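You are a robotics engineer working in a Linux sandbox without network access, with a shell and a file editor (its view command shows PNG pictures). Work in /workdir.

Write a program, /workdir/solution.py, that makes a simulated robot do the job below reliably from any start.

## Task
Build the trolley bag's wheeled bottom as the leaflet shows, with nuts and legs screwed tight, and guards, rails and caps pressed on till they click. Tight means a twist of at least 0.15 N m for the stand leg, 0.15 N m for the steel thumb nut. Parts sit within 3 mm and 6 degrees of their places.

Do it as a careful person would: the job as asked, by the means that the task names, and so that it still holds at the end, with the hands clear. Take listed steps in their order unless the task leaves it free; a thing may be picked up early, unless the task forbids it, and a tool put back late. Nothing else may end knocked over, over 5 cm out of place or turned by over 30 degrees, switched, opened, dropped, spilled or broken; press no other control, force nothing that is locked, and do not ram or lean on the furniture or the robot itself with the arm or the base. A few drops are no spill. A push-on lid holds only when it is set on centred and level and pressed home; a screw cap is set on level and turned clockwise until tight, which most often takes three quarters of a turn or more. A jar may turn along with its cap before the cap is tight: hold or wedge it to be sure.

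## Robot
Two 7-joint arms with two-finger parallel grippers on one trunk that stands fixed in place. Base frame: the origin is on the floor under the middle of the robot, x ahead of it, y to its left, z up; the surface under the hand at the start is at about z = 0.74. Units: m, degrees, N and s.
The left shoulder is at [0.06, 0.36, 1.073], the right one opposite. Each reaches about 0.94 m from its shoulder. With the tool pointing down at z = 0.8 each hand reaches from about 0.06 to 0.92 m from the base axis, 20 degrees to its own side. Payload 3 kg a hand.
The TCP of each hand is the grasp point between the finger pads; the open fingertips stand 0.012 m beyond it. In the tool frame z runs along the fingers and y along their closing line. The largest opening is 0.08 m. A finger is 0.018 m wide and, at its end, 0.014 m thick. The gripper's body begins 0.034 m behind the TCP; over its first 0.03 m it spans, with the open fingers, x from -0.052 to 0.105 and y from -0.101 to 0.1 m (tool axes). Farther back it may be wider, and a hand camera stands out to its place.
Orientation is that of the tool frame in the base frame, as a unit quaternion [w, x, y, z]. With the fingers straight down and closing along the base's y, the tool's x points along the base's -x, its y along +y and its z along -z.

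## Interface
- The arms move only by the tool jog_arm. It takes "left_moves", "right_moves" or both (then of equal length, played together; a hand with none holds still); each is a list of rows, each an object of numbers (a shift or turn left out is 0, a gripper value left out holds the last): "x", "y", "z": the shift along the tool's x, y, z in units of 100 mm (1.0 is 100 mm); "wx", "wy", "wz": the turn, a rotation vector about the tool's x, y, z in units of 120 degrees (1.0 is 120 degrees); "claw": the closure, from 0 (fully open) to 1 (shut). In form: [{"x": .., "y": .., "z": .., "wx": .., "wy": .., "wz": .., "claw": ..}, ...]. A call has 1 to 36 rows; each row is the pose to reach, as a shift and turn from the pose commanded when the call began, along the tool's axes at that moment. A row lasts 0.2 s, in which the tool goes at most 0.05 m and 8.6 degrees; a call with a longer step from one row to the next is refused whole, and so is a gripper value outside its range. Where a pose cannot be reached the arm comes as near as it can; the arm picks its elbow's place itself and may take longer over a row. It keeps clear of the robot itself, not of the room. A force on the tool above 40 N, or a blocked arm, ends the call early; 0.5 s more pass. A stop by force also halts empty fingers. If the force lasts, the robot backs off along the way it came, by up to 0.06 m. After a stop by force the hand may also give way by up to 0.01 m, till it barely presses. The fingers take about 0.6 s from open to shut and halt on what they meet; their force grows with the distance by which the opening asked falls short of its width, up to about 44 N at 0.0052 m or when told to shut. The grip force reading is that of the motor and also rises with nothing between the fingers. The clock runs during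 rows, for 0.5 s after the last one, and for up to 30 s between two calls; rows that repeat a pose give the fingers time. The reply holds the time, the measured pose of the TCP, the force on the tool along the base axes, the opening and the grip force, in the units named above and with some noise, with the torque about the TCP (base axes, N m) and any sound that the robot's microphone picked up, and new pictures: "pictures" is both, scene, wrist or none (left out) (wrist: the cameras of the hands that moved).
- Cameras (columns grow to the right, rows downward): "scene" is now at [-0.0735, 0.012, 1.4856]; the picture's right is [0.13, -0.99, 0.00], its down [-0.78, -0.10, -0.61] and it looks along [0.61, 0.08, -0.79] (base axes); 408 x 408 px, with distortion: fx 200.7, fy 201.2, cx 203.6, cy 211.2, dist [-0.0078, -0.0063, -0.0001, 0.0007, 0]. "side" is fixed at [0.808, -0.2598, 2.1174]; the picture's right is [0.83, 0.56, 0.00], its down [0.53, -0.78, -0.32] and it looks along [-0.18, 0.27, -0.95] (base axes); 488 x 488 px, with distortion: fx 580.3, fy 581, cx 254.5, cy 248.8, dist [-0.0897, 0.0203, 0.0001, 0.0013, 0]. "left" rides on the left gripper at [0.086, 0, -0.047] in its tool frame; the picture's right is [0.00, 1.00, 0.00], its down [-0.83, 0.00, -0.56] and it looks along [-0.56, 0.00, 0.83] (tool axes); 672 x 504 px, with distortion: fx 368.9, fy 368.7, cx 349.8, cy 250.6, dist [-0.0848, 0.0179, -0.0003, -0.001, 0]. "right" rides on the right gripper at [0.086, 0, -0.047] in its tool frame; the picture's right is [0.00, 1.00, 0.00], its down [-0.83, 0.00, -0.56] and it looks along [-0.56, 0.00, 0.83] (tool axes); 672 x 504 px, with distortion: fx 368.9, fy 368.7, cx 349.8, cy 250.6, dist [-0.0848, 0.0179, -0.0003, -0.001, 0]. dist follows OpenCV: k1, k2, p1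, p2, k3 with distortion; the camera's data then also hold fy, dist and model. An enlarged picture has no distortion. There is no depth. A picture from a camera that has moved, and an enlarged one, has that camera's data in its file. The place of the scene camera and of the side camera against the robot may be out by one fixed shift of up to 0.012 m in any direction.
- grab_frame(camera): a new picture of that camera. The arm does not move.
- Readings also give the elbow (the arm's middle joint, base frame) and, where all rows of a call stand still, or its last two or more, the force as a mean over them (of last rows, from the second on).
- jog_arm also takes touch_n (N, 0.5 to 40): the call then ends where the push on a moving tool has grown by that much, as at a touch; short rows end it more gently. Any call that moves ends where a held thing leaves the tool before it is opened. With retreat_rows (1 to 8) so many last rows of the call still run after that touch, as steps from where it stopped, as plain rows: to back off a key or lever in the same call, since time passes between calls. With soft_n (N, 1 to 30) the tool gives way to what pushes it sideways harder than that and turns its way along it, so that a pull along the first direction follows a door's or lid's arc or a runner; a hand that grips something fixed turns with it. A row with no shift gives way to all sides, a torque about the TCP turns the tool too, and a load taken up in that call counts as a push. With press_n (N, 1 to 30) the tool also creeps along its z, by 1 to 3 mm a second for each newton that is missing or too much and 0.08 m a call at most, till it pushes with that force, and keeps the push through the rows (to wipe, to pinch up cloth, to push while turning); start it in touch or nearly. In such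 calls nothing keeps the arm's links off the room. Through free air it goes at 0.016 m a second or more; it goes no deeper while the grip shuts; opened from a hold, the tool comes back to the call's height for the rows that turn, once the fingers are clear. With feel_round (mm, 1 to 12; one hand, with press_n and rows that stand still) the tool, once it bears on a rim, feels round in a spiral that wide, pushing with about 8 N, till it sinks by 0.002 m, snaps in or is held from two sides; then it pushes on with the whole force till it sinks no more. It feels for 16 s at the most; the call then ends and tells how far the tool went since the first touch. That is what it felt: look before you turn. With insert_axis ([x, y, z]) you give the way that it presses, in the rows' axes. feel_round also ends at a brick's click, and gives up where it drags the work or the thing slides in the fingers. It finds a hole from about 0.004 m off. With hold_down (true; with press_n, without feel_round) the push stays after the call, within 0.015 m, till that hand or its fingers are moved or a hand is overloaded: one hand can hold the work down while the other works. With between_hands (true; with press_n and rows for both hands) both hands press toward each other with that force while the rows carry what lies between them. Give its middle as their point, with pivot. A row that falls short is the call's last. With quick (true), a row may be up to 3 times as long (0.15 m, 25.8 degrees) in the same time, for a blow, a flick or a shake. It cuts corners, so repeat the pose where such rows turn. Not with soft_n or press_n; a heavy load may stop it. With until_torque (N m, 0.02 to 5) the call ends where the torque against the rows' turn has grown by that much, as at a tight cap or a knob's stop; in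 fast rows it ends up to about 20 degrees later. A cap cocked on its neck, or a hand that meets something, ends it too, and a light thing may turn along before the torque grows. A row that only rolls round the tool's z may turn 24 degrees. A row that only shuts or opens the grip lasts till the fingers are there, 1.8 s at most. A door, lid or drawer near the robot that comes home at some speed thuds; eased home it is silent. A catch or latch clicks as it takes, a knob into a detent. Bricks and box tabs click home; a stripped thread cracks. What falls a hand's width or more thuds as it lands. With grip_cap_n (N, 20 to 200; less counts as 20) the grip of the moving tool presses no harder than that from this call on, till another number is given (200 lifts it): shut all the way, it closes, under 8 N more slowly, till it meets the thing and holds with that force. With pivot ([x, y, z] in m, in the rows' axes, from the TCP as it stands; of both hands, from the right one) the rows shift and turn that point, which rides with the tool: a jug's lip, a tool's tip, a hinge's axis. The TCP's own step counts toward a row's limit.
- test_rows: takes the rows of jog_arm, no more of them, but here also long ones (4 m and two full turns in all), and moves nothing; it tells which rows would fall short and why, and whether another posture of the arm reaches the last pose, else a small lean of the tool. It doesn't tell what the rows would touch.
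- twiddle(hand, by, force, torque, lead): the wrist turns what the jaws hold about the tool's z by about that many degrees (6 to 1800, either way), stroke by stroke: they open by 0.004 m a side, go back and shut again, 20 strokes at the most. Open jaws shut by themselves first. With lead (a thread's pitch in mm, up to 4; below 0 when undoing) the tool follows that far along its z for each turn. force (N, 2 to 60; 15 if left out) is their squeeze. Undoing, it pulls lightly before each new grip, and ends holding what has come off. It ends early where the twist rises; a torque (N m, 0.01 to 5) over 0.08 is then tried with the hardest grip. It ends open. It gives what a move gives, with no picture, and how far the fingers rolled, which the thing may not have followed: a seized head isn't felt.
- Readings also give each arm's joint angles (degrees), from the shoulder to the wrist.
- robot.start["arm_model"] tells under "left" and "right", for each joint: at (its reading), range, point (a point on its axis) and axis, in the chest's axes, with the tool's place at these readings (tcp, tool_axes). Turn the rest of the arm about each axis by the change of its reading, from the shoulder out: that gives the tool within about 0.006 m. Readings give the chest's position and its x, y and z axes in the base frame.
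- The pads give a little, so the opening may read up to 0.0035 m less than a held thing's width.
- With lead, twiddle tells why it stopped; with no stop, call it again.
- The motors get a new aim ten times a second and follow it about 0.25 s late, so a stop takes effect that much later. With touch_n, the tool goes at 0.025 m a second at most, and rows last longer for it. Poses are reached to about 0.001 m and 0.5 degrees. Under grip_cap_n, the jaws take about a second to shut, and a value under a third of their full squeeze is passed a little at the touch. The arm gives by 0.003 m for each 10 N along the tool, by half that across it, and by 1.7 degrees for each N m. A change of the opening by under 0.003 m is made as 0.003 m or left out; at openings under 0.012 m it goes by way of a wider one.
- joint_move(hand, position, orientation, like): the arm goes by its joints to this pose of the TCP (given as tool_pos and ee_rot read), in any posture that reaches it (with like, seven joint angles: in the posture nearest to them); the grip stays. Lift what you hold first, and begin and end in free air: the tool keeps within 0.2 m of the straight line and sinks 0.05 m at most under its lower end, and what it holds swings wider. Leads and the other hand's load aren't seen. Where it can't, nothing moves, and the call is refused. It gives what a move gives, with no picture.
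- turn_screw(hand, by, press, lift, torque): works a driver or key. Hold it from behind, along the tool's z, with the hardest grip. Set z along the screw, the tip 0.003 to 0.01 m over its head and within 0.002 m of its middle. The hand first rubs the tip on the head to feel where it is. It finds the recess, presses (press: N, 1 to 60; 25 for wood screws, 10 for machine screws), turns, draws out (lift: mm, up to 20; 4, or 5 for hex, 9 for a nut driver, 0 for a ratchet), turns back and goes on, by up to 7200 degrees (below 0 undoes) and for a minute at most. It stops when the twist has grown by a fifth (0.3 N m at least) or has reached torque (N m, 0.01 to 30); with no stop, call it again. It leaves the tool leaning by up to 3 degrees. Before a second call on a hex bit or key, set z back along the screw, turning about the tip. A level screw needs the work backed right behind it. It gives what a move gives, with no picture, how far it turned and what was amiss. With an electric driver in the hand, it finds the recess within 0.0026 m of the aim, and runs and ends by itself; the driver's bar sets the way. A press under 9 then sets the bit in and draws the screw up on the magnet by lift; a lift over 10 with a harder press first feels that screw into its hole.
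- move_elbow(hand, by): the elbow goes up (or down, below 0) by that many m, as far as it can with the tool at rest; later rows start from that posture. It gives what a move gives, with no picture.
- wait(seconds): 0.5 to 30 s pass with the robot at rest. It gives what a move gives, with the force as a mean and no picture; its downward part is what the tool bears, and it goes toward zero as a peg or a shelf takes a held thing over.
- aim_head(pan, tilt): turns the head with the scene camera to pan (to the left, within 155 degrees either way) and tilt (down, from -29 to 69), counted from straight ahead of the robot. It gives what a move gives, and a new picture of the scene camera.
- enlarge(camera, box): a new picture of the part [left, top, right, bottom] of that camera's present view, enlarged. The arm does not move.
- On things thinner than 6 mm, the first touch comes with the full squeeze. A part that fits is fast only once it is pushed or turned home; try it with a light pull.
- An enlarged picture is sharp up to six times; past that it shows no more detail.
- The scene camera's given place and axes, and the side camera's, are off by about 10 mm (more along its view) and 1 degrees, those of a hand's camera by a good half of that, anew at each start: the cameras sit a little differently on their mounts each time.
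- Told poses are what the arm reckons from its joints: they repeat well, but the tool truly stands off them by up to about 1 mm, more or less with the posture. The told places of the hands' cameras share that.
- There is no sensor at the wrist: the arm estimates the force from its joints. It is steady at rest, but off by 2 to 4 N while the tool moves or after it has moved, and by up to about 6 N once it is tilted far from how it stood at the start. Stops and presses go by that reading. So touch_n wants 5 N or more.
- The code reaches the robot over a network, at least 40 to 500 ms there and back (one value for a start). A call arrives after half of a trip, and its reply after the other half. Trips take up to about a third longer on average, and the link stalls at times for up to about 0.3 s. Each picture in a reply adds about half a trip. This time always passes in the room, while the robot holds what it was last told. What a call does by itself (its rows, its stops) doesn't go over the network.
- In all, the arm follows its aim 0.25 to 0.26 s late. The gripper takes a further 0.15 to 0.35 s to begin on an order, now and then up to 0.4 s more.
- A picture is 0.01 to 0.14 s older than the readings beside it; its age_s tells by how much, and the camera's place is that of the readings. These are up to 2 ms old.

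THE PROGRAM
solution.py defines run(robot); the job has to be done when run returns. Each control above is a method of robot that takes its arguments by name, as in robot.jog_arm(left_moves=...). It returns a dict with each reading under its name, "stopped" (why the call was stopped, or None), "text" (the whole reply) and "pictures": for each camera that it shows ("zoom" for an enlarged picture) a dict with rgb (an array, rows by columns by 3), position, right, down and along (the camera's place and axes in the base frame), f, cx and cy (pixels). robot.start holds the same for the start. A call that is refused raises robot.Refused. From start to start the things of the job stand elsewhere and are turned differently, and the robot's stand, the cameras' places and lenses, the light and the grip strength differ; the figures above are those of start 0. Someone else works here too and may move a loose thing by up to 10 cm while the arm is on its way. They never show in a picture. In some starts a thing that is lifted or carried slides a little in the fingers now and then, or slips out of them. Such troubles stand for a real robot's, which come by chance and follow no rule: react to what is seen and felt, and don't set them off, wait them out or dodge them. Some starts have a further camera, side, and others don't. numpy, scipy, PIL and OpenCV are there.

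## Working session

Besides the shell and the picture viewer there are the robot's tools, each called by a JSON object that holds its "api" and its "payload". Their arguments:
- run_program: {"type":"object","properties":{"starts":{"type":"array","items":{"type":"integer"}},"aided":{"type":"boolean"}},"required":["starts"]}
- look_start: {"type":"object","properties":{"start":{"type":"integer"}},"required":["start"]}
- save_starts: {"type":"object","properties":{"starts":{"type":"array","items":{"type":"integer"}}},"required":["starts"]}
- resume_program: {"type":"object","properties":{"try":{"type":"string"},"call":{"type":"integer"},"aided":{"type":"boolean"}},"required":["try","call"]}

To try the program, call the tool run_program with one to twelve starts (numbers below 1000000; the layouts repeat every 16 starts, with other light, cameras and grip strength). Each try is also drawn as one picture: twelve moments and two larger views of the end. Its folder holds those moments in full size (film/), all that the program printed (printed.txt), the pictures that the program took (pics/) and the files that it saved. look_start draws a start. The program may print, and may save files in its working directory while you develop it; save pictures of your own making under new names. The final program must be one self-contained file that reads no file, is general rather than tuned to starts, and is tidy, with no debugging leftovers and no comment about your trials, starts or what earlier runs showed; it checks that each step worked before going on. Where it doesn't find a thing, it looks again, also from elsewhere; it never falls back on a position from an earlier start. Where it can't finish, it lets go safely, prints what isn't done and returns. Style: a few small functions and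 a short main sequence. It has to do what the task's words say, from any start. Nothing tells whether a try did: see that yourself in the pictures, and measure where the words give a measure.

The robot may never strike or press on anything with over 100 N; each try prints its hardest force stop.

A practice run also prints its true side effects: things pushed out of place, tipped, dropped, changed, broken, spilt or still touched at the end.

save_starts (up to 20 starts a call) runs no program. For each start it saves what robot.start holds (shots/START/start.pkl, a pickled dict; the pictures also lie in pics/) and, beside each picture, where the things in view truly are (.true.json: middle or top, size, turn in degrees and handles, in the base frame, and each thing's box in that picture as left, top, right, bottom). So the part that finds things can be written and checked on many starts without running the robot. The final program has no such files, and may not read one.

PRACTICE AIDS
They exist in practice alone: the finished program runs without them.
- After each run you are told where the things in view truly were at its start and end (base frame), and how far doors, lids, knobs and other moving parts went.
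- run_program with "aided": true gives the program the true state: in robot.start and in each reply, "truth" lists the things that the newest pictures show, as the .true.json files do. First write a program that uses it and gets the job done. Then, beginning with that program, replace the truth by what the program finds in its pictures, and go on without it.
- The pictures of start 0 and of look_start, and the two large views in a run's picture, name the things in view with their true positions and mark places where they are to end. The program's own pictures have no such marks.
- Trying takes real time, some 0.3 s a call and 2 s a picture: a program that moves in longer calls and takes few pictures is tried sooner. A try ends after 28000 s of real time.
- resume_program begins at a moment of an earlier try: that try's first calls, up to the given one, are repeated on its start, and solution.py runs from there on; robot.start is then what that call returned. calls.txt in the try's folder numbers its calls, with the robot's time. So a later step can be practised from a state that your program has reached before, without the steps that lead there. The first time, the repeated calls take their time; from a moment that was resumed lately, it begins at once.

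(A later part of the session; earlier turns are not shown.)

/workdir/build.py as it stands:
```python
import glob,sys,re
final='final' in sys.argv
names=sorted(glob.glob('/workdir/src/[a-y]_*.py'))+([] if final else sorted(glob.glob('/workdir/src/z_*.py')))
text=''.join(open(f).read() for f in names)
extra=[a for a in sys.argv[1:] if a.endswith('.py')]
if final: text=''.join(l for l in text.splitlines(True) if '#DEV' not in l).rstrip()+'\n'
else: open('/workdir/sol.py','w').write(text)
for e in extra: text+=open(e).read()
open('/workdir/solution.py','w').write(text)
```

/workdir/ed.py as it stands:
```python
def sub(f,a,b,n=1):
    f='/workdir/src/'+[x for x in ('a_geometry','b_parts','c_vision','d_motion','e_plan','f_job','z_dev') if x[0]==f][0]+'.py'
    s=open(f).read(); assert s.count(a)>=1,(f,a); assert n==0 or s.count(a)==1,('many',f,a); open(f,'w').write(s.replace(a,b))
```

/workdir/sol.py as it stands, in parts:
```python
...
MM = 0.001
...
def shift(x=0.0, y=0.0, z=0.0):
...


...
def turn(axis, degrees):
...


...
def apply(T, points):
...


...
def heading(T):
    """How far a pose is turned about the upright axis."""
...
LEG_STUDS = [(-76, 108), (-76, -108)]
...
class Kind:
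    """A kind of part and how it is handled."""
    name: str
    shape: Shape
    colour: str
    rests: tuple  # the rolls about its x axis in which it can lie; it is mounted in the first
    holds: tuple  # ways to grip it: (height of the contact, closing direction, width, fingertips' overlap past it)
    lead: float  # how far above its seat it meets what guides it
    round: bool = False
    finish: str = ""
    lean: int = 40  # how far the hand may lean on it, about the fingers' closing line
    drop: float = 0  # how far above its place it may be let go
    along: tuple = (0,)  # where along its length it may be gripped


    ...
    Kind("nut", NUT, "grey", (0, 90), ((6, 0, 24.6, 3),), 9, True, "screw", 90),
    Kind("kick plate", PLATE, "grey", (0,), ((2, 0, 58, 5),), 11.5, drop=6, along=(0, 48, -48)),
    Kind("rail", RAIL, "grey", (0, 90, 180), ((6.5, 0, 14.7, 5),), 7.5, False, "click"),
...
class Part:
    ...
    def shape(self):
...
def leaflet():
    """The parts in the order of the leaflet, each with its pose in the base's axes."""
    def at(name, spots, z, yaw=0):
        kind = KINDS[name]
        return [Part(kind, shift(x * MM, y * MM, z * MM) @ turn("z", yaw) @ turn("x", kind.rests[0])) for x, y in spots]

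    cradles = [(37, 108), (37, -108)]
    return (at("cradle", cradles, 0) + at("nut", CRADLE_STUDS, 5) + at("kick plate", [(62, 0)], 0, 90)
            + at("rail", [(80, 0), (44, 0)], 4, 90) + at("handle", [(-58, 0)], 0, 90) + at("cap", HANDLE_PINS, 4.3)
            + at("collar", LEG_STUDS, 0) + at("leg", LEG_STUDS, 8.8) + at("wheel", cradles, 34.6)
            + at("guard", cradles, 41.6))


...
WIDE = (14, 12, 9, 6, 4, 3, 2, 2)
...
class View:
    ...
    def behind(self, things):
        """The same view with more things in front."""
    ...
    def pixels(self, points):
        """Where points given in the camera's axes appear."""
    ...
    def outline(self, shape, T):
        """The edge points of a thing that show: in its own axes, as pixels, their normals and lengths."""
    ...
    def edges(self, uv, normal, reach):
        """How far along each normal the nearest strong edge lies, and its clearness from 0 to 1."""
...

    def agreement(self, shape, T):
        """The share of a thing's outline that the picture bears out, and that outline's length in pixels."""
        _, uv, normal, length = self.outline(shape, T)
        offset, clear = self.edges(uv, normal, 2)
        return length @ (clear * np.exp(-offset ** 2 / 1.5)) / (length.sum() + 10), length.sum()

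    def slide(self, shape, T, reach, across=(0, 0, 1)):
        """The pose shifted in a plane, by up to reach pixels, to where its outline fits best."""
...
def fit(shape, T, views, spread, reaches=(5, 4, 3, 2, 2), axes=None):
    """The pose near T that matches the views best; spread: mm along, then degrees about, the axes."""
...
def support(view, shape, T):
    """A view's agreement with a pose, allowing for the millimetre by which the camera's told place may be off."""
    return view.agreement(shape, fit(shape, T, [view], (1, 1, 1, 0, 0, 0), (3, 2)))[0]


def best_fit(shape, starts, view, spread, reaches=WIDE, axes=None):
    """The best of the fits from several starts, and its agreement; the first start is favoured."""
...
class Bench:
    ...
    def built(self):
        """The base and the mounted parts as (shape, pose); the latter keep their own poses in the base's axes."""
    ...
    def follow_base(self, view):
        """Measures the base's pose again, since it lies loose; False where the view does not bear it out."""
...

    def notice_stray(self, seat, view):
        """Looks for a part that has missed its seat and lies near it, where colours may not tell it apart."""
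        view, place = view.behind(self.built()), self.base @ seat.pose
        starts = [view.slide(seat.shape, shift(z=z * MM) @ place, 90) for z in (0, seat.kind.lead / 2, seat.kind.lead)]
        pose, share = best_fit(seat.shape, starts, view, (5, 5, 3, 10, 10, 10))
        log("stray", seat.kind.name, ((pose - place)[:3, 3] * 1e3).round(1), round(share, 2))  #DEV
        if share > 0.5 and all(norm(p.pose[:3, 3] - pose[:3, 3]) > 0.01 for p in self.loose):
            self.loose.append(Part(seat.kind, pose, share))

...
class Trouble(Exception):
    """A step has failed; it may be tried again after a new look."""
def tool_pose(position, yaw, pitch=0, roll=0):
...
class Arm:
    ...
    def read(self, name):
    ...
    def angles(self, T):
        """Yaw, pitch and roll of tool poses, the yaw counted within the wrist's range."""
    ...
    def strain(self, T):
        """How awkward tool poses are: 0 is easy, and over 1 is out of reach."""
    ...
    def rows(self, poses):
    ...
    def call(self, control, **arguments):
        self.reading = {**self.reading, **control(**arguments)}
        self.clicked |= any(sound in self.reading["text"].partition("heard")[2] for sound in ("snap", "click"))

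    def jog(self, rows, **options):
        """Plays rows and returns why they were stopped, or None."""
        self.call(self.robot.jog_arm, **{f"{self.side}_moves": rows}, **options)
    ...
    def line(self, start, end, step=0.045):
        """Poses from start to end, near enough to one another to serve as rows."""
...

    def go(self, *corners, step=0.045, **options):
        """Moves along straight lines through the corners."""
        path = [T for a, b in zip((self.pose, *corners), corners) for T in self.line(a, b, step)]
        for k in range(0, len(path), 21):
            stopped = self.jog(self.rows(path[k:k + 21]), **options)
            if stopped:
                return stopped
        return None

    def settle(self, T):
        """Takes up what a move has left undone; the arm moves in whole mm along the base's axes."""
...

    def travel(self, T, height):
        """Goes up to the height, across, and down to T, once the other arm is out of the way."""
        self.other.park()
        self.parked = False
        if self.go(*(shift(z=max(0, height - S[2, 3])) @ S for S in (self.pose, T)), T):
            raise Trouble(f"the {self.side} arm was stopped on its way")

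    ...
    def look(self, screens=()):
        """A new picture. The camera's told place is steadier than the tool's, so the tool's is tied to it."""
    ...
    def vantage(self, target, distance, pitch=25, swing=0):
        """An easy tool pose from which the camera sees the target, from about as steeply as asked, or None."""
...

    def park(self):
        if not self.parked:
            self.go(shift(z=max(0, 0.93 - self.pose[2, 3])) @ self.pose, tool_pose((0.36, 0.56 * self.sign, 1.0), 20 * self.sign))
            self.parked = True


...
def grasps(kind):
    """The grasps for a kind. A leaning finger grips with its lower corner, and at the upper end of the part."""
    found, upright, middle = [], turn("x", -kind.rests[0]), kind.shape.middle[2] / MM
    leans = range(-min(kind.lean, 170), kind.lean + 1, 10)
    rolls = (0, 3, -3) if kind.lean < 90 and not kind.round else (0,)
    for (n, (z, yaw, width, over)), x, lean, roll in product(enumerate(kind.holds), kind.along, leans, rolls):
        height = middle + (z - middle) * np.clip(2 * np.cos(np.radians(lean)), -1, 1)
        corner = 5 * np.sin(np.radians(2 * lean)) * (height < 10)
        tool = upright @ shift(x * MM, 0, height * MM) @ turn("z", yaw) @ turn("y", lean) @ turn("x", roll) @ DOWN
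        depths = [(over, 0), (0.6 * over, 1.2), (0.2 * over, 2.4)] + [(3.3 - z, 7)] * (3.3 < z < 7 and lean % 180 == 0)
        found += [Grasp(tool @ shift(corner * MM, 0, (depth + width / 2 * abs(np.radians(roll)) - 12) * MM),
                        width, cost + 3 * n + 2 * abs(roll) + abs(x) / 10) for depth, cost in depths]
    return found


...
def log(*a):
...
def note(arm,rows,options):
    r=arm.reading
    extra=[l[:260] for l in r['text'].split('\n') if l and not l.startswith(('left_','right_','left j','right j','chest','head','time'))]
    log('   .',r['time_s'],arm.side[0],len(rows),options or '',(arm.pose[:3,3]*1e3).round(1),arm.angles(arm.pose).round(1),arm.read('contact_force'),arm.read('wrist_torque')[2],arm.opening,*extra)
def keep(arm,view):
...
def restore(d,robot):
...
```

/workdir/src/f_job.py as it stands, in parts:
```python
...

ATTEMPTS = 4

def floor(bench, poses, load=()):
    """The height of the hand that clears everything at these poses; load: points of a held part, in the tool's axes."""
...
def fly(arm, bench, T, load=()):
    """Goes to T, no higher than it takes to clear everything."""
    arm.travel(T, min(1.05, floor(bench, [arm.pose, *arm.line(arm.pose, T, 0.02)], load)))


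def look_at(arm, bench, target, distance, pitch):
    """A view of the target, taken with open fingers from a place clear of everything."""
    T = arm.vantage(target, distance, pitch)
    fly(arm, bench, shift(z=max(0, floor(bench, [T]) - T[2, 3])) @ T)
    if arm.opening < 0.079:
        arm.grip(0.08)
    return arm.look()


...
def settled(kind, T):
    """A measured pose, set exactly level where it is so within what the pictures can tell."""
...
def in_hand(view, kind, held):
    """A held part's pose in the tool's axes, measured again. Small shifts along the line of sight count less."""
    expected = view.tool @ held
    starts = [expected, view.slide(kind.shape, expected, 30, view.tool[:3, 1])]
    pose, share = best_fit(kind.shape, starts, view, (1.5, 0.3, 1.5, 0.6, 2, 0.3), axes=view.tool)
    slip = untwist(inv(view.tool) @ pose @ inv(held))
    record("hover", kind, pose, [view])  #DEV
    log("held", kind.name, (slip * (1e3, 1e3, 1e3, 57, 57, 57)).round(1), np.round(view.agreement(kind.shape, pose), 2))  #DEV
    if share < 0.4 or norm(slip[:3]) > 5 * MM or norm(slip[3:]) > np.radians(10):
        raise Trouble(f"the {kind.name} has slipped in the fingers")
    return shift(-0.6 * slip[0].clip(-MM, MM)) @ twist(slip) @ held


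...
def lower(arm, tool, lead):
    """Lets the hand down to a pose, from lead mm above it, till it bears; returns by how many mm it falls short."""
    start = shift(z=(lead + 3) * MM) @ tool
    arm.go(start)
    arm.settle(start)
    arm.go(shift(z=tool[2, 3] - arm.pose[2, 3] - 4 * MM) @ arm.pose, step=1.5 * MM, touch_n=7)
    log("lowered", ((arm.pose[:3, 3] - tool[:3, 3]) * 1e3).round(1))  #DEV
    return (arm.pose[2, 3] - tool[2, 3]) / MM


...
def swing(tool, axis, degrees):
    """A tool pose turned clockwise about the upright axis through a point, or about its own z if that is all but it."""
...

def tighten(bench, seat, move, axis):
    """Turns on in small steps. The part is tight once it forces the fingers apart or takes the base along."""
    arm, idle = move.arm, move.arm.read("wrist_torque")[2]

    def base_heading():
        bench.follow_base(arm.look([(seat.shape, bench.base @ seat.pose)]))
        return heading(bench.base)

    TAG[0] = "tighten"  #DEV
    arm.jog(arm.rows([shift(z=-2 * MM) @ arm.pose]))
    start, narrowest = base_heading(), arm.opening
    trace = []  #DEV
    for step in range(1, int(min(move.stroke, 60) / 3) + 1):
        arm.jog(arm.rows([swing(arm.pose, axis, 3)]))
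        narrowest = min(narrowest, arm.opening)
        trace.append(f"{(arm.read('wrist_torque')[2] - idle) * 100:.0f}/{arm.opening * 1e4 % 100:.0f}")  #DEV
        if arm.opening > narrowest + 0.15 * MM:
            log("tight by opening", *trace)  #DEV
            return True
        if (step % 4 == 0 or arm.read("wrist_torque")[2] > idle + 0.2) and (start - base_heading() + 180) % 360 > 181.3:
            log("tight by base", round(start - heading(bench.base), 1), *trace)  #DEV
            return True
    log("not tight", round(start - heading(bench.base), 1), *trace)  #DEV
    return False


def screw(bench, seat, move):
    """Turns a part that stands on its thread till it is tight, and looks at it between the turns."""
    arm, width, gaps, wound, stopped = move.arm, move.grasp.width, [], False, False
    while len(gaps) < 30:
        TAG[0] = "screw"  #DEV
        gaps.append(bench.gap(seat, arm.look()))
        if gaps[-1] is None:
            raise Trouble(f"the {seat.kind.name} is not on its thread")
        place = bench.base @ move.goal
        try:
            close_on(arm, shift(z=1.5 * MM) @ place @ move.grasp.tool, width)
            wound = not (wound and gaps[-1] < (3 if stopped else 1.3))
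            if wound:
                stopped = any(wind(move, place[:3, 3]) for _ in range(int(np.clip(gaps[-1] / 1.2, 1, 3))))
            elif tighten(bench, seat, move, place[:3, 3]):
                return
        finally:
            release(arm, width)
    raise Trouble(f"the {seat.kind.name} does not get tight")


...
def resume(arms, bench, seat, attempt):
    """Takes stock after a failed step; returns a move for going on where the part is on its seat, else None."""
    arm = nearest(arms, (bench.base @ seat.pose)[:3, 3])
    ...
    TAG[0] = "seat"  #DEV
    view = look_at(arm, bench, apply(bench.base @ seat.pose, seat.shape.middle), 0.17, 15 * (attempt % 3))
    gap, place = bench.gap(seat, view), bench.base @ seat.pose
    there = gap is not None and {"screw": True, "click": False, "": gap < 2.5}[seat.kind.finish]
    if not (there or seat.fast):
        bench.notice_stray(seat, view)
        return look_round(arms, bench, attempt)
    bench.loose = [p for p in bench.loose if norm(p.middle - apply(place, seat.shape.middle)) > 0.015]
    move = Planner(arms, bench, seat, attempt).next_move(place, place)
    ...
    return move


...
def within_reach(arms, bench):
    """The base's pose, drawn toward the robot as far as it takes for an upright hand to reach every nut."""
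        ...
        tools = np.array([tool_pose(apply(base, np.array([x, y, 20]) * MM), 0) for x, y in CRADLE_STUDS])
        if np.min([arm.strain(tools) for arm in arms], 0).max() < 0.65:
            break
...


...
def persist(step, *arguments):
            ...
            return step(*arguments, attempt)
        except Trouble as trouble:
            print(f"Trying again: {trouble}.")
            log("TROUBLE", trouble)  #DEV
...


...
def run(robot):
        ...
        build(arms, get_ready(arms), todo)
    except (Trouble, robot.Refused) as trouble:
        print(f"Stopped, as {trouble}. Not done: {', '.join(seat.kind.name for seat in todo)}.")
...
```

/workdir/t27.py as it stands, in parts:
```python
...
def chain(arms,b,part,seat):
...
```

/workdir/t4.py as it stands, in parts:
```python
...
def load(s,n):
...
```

```bash
cd /workdir && python3 - <<'EOF'
from ed import sub
sub('b','''    along: tuple = (0,)  # where along its length it may be gripped
''','')
sub('b','drop=6, along=(0, 48, -48))','drop=6)')
sub('e','''(z, yaw, width, over)), x, lean, roll in product(enumerate(kind.holds), kind.along, leans, rolls):''','''(z, yaw, width, over)), lean, roll in product(enumerate(kind.holds), leans, rolls):''')
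sub('e','shift(x * MM, 0, height * MM)','shift(z=height * MM)')
sub('e','2 * abs(roll) + abs(x) / 10)','abs(roll))')
sub('f','.max() < 0.65:','.max() < 0.3:')
# weak direction
sub('c','''    def agreement(self, shape, T):
        """The share of a thing's outline that the picture bears out, and that outline's length in pixels."""
        _, uv, normal, length = self.outline(shape, T)
        offset, clear = self.edges(uv, normal, 2)
        return length @ (clear * np.exp(-offset ** 2 / 1.5)) / (length.sum() + 10), length.sum()
''','''    def agreement(self, shape, T, ends=False):
        """The share of a thing's outline that the picture bears out, and that outline's length in pixels.

        With ends, only the edges count that run across most others, as a long thing's ends do.
        """
        _, uv, normal, length = self.outline(shape, T)
        if ends:
            length = length * (normal @ np.linalg.eigh(normal.T * length @ normal)[1][:, 0]) ** 4
        offset, clear = self.edges(uv, normal, 2)
        return length @ (clear * np.exp(-offset ** 2 / 1.5)) / (length.sum() + (1 if ends else 10)), length.sum()
''')
sub('c','''    return view.agreement(shape, fit(shape, T, [view], (1, 1, 1, 0, 0, 0), (3, 2)))[0]
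''','''    T = fit(shape, T, [view], (1, 1, 1, 0, 0, 0), (3, 2))
    ends, length = view.agreement(shape, T, ends=True)
    return min(view.agreement(shape, T)[0], ends + 0.1 if length > 20 else 1)
''')
sub('c','''    def notice_stray(self, seat, view):
        """Looks for a part that has missed its seat and lies near it, where colours may not tell it apart."""
        view, place = view.behind(self.built()), self.base @ seat.pose
        starts = [view.slide(seat.shape, shift(z=z * MM) @ place, 90) for z in (0, seat.kind.lead / 2, seat.kind.lead)]
        pose, share = best_fit(seat.shape, starts, view, (5, 5, 3, 10, 10, 10))
''','''    def notice_stray(self, seat, views):
        """Looks for a part that has missed its seat and lies near it, where colours may not tell it apart."""
        views, place = [view.behind(self.built()) for view in views], self.base @ seat.pose
        poses = [fit(seat.shape, view.slide(seat.shape, shift(z=z * MM) @ place, 90), views, (5, 5, 3, 10, 10, 10), WIDE)
                 for view in views for z in np.linspace(0, seat.kind.lead, 3)]
        shares = [min(support(view, seat.shape, T) for view in views) for T in poses]
        pose, share = poses[np.argmax(shares)], max(shares)
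''')
sub('c','if share > 0.5 and all(norm(p.pose','if share > 0.45 and all(norm(p.pose')
# motion
sub('d','''    def go(self, *corners, step=0.045, **options):
        """Moves along straight lines through the corners."""
        path = [T for a, b in zip((self.pose, *corners), corners) for T in self.line(a, b, step)]
        for k in range(0, len(path), 21):
            stopped = self.jog(self.rows(path[k:k + 21]), **options)
            if stopped:
                return stopped
        return None
''','''    def path(self, corners, step=0.045):
        return [T for a, b in zip((self.pose, *corners), corners) for T in self.line(a, b, step)]

    def go(self, *corners, step=0.045, **options):
        """Moves along straight lines through the corners; returns why it was stopped, or None."""
        path = self.path(corners, step)
        for _ in range(8):
            stopped = self.jog(self.rows(path[:21]), **options)
            if stopped or len(path) <= 21:
                return stopped
            path = self.path(path[21:22], step) + path[22:]
        return "it does not get there"
''')
sub('d','''    def travel(self, T, height):
        """Goes up to the height, across, and down to T, once the other arm is out of the way."""
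        self.other.park()
        self.parked = False
        if self.go(*(shift(z=max(0, height - S[2, 3])) @ S for S in (self.pose, T)), T):
''','''    def route(self, T):
        """The corners of the easier way to T: straight there, or with the hand upright while it turns."""
        middle = (self.pose[:3, 3] + T[:3, 3]) / 2
        ways = [T], [tool_pose(middle, self.angles(S)[0]) for S in (self.pose, T)] + [T]
        return min(ways, key=lambda way: max(1, self.strain(np.array(self.path(way))).max()))

    def travel(self, T, height):
        """Goes up to the height, across, and down to T, once the other arm is out of the way."""
        self.other.park()
        self.parked = False
        if self.go(*(shift(z=max(0, height - S[2, 3])) @ S for S in (self.pose, *self.route(T))), T):
''')
sub('d','''    def park(self):
        if not self.parked:
            self.go(shift(z=max(0, 0.93 - self.pose[2, 3])) @ self.pose, tool_pose((0.36, 0.56 * self.sign, 1.0), 20 * self.sign))
            self.parked = True
''','''    def twisted(self):
        """Whether the joints of the shoulder and the upper arm have wound up against each other."""
        return abs(self.read("joint angles")[2]) > 75

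    def park(self):
        """Takes the hand out of the way, and there lets a twisted arm go back to its plain posture."""
        if not self.parked:
            rest = tool_pose((0.36, 0.56 * self.sign, 1.0), 20 * self.sign)
            self.go(shift(z=max(0, 0.93 - self.pose[2, 3])) @ self.pose, rest)
            self.parked = True
        if self.twisted():
            self.call(self.robot.joint_move, hand=self.side, position=self.read("tool_pos"),
                      orientation=self.read("ee_rot"), like=[-34, -25, 0, 150, 0, 55, -14])
            note(self, [], {"joint_move": 1})  #DEV
''')
sub('f','''    arm.travel(T, min(1.05, floor(bench, [arm.pose, *arm.line(arm.pose, T, 0.02)], load)))''','''    if arm.twisted():
        arm.park()
    arm.travel(T, min(1.05, floor(bench, [arm.pose, *arm.path(arm.route(T), 0.02)], load)))''')
sub('f','''def look_at(arm, bench, target, distance, pitch):''','''def look_at(arm, bench, target, distance, pitch, swing=0):''')
sub('f','''    T = arm.vantage(target, distance, pitch)
''','''    T = arm.vantage(target, distance, pitch, swing)
''')
sub('f','''    pose, share = best_fit(kind.shape, starts, view, (1.5, 0.3, 1.5, 0.6, 2, 0.3), axes=view.tool)''','''    pose, _ = best_fit(kind.shape, starts, view, (1.5, 0.3, 1.5, 0.6, 2, 0.3), axes=view.tool)''')
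sub('f','''np.round(view.agreement(kind.shape, pose), 2))  #DEV
    if share < 0.4 or''','''round(support(view, kind.shape, pose), 2))  #DEV
    if support(view, kind.shape, pose) < 0.38 or''')
sub('f','''    arm.go(start)
    arm.settle(start)
''','''    arm.go(start)
    if not arm.settle(start):
        raise Trouble(f"the {arm.side} arm does not get to the place")
''')
sub('f','''    view = look_at(arm, bench, apply(bench.base @ seat.pose, seat.shape.middle), 0.17, 15 * (attempt % 3))
    gap, place = bench.gap(seat, view), bench.base @ seat.pose
    there = gap is not None and {"screw": True, "click": False, "": gap < 2.5}[seat.kind.finish]
    if not (there or seat.fast):
        bench.notice_stray(seat, view)
''','''    middle = apply(bench.base @ seat.pose, seat.shape.middle)
    views = [look_at(arm, bench, middle, 0.17, 5 * (attempt % 3), swing) for swing in (35, -35)]
    gaps, place = [bench.gap(seat, view) for view in views], bench.base @ seat.pose
    there = None not in gaps and {"screw": True, "click": False, "": min(gaps) < 2.5}[seat.kind.finish]
    if not (there or seat.fast):
        bench.notice_stray(seat, views)
''')
sub('f','norm(p.middle - apply(place, seat.shape.middle)) > 0.015]','norm(p.middle - middle) > 0.015]')
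# tighten
s=open('src/f_job.py').read(); a=s.index('def tighten'); b=s.index('def screw')
s=s[:a]+'''def tighten(bench, seat, move, axis):
    """Turns on in small steps. The part is tight where it resists for long, forces the fingers apart or turns the base."""
    arm, twists, openings = move.arm, [], []

    def base_heading():
        bench.follow_base(arm.look([(seat.shape, bench.base @ seat.pose)]))
        return heading(bench.base)

    TAG[0] = "tighten"  #DEV
    arm.jog(arm.rows([shift(z=-2 * MM) @ arm.pose]))
    start = base_heading()
    for step in range(1, int(min(move.stroke, 75) / 3) + 1):
        arm.jog(arm.rows([swing(arm.pose, axis, 3)]))
        twists.append(arm.read("wrist_torque")[2])
        openings.append(arm.opening)
        resists = sum(twists[-6:]) / 6 > 0.3
        spreads = step > 2 and openings[-2] > min(openings[:-1]) + 0.15 * MM
        drags = (step % 5 == 0 or sum(twists[-2:]) / 2 > 0.22) and (start - base_heading() + 180) % 360 > 181.3
        if resists or spreads or drags:
            break
    log("tight" if resists or spreads or drags else "loose", seat.kind.name, int(resists), int(spreads), int(drags), round(start - heading(bench.base), 1), *[f"{t * 100:.0f}/{o * 1e4 % 100:.0f}" for t, o in zip(twists, openings)])  #DEV
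    return resists or spreads or drags


'''+s[b:]
open('src/f_job.py','w').write(s)
sub('f','(3 if stopped else 1.3))','(2 if stopped else 1.0))')
sub('f','ATTEMPTS = 4','ATTEMPTS = 6')
sub('b','at("leg", LEG_STUDS, 8.8)','at("leg", LEG_STUDS, 9.2)')
sub('f','''        except Trouble as trouble:
            print(f"Trying again''','''        except Trouble as trouble:
            print(f"Trying again''')
sub('d','''        self.reading = {**self.reading, **control(**arguments)}
''','''        try:
            self.reading = {**self.reading, **control(**arguments)}
        except self.robot.Refused as refusal:
            raise Trouble(f"the {self.side} arm refuses a move ({refusal})") from refusal
''')
sub('f','except (Trouble, robot.Refused) as trouble:','except Trouble as trouble:')
sub('z',"arm.opening,*extra)","arm.opening,'J',*np.rint(arm.read('joint angles')).astype(int)[:3],*extra)")
EOF
python3 build.py && python3 - <<'EOF'
from t27 import *
for st,name,mid in ((6,'kick plate',(0.845,-0.135,0.758)),(6,'kick plate',(0.847,-0.133,0.7572))):
  for yaw in (0,-5):
    d=pickle.load(open(f'runs/018_start6/state_{st}.pkl','rb')); seat=leaflet()[int(st)]
    arms,b=restore(d,R); part=[p for p in b.loose if p.kind is seat.kind and p.trust>.5][0]
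    b.base=within_reach(arms,b)@turn('z',yaw); print(b.base[:3,3])
    part.pose=settled(part.kind,part.pose); part.pose=shift(*mid-part.middle)@part.pose; print(name)
    chain(arms,b,part,seat)
for x,y in ((.627,.121),(.627,-.079),(.627,.021),(.627,.071)):
    b.base=shift(x,y,.7677); print(x,y,within_reach(arms,b)[0,3])
EOF
```

```text
[0.6505396  0.12384477 0.7677    ]
kick plate
      cost 29.7 direct inf start 8.9 finish 0.6 3
   right False pick [ 90. -20.  -3.] place [ -0. -20.  -3.] [-6.  0.  2.] tilt 0 gc 5.4 0 0.6s
      cost 8.0 direct 8.0 start 2.6 finish 0.6 0
   left True pick [-0. -0.  0.] place [-90.  -0.   0.] [62.  0.  2.] tilt 0 gc 2.4 0 0.3s
[0.6505396  0.12384477 0.7677    ]
kick plate
      cost 29.7 direct inf start 8.9 finish 0.6 3
   right False pick [ 90. -20.  -3.] place [ -5. -20.  -3.] [-6. -0.  2.] tilt 0 gc 5.4 0 0.7s
      cost 8.0 direct 8.0 start 2.5 finish 0.6 0
   left True pick [-5. -0.  0.] place [-95.  -0.   0.] [62.  0.  2.] tilt 0 gc 2.4 0 0.4s
[0.6505396  0.12384477 0.7677    ]
kick plate
      cost 29.9 direct inf start 9.2 finish 0.6 3
   right False pick [ 90. -20.  -3.] place [ -0. -20.  -3.] [-6.  0.  2.] tilt 0 gc 5.4 0 0.7s
      cost 8.0 direct 8.0 start 2.6 finish 0.6 0
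   left True pick [-0. -0.  0.] place [-90.  -0.   0.] [62.  0.  2.] tilt 0 gc 2.4 0 0.4s
[0.6505396  0.12384477 0.7677    ]
kick plate
      cost 30.0 direct inf start 9.2 finish 0.6 3
   right False pick [ 90. -20.  -3.] place [ -5. -20.  -3.] [-6. -0.  2.] tilt 0 gc 5.4 0 0.7s
      cost 8.0 direct 8.0 start 2.5 finish 0.6 0
   left True pick [-5. -0.  0.] place [-95.  -0.   0.] [62.  0.  2.] tilt 0 gc 2.4 0 0.4s
0.627 0.121 0.627
0.627 -0.079 0.627
0.627 0.021 0.627
0.627 0.071 0.627
```

```bash
cd /workdir && rm -f runs/018_start*/p*.pkl
```

```text
(no output)
```

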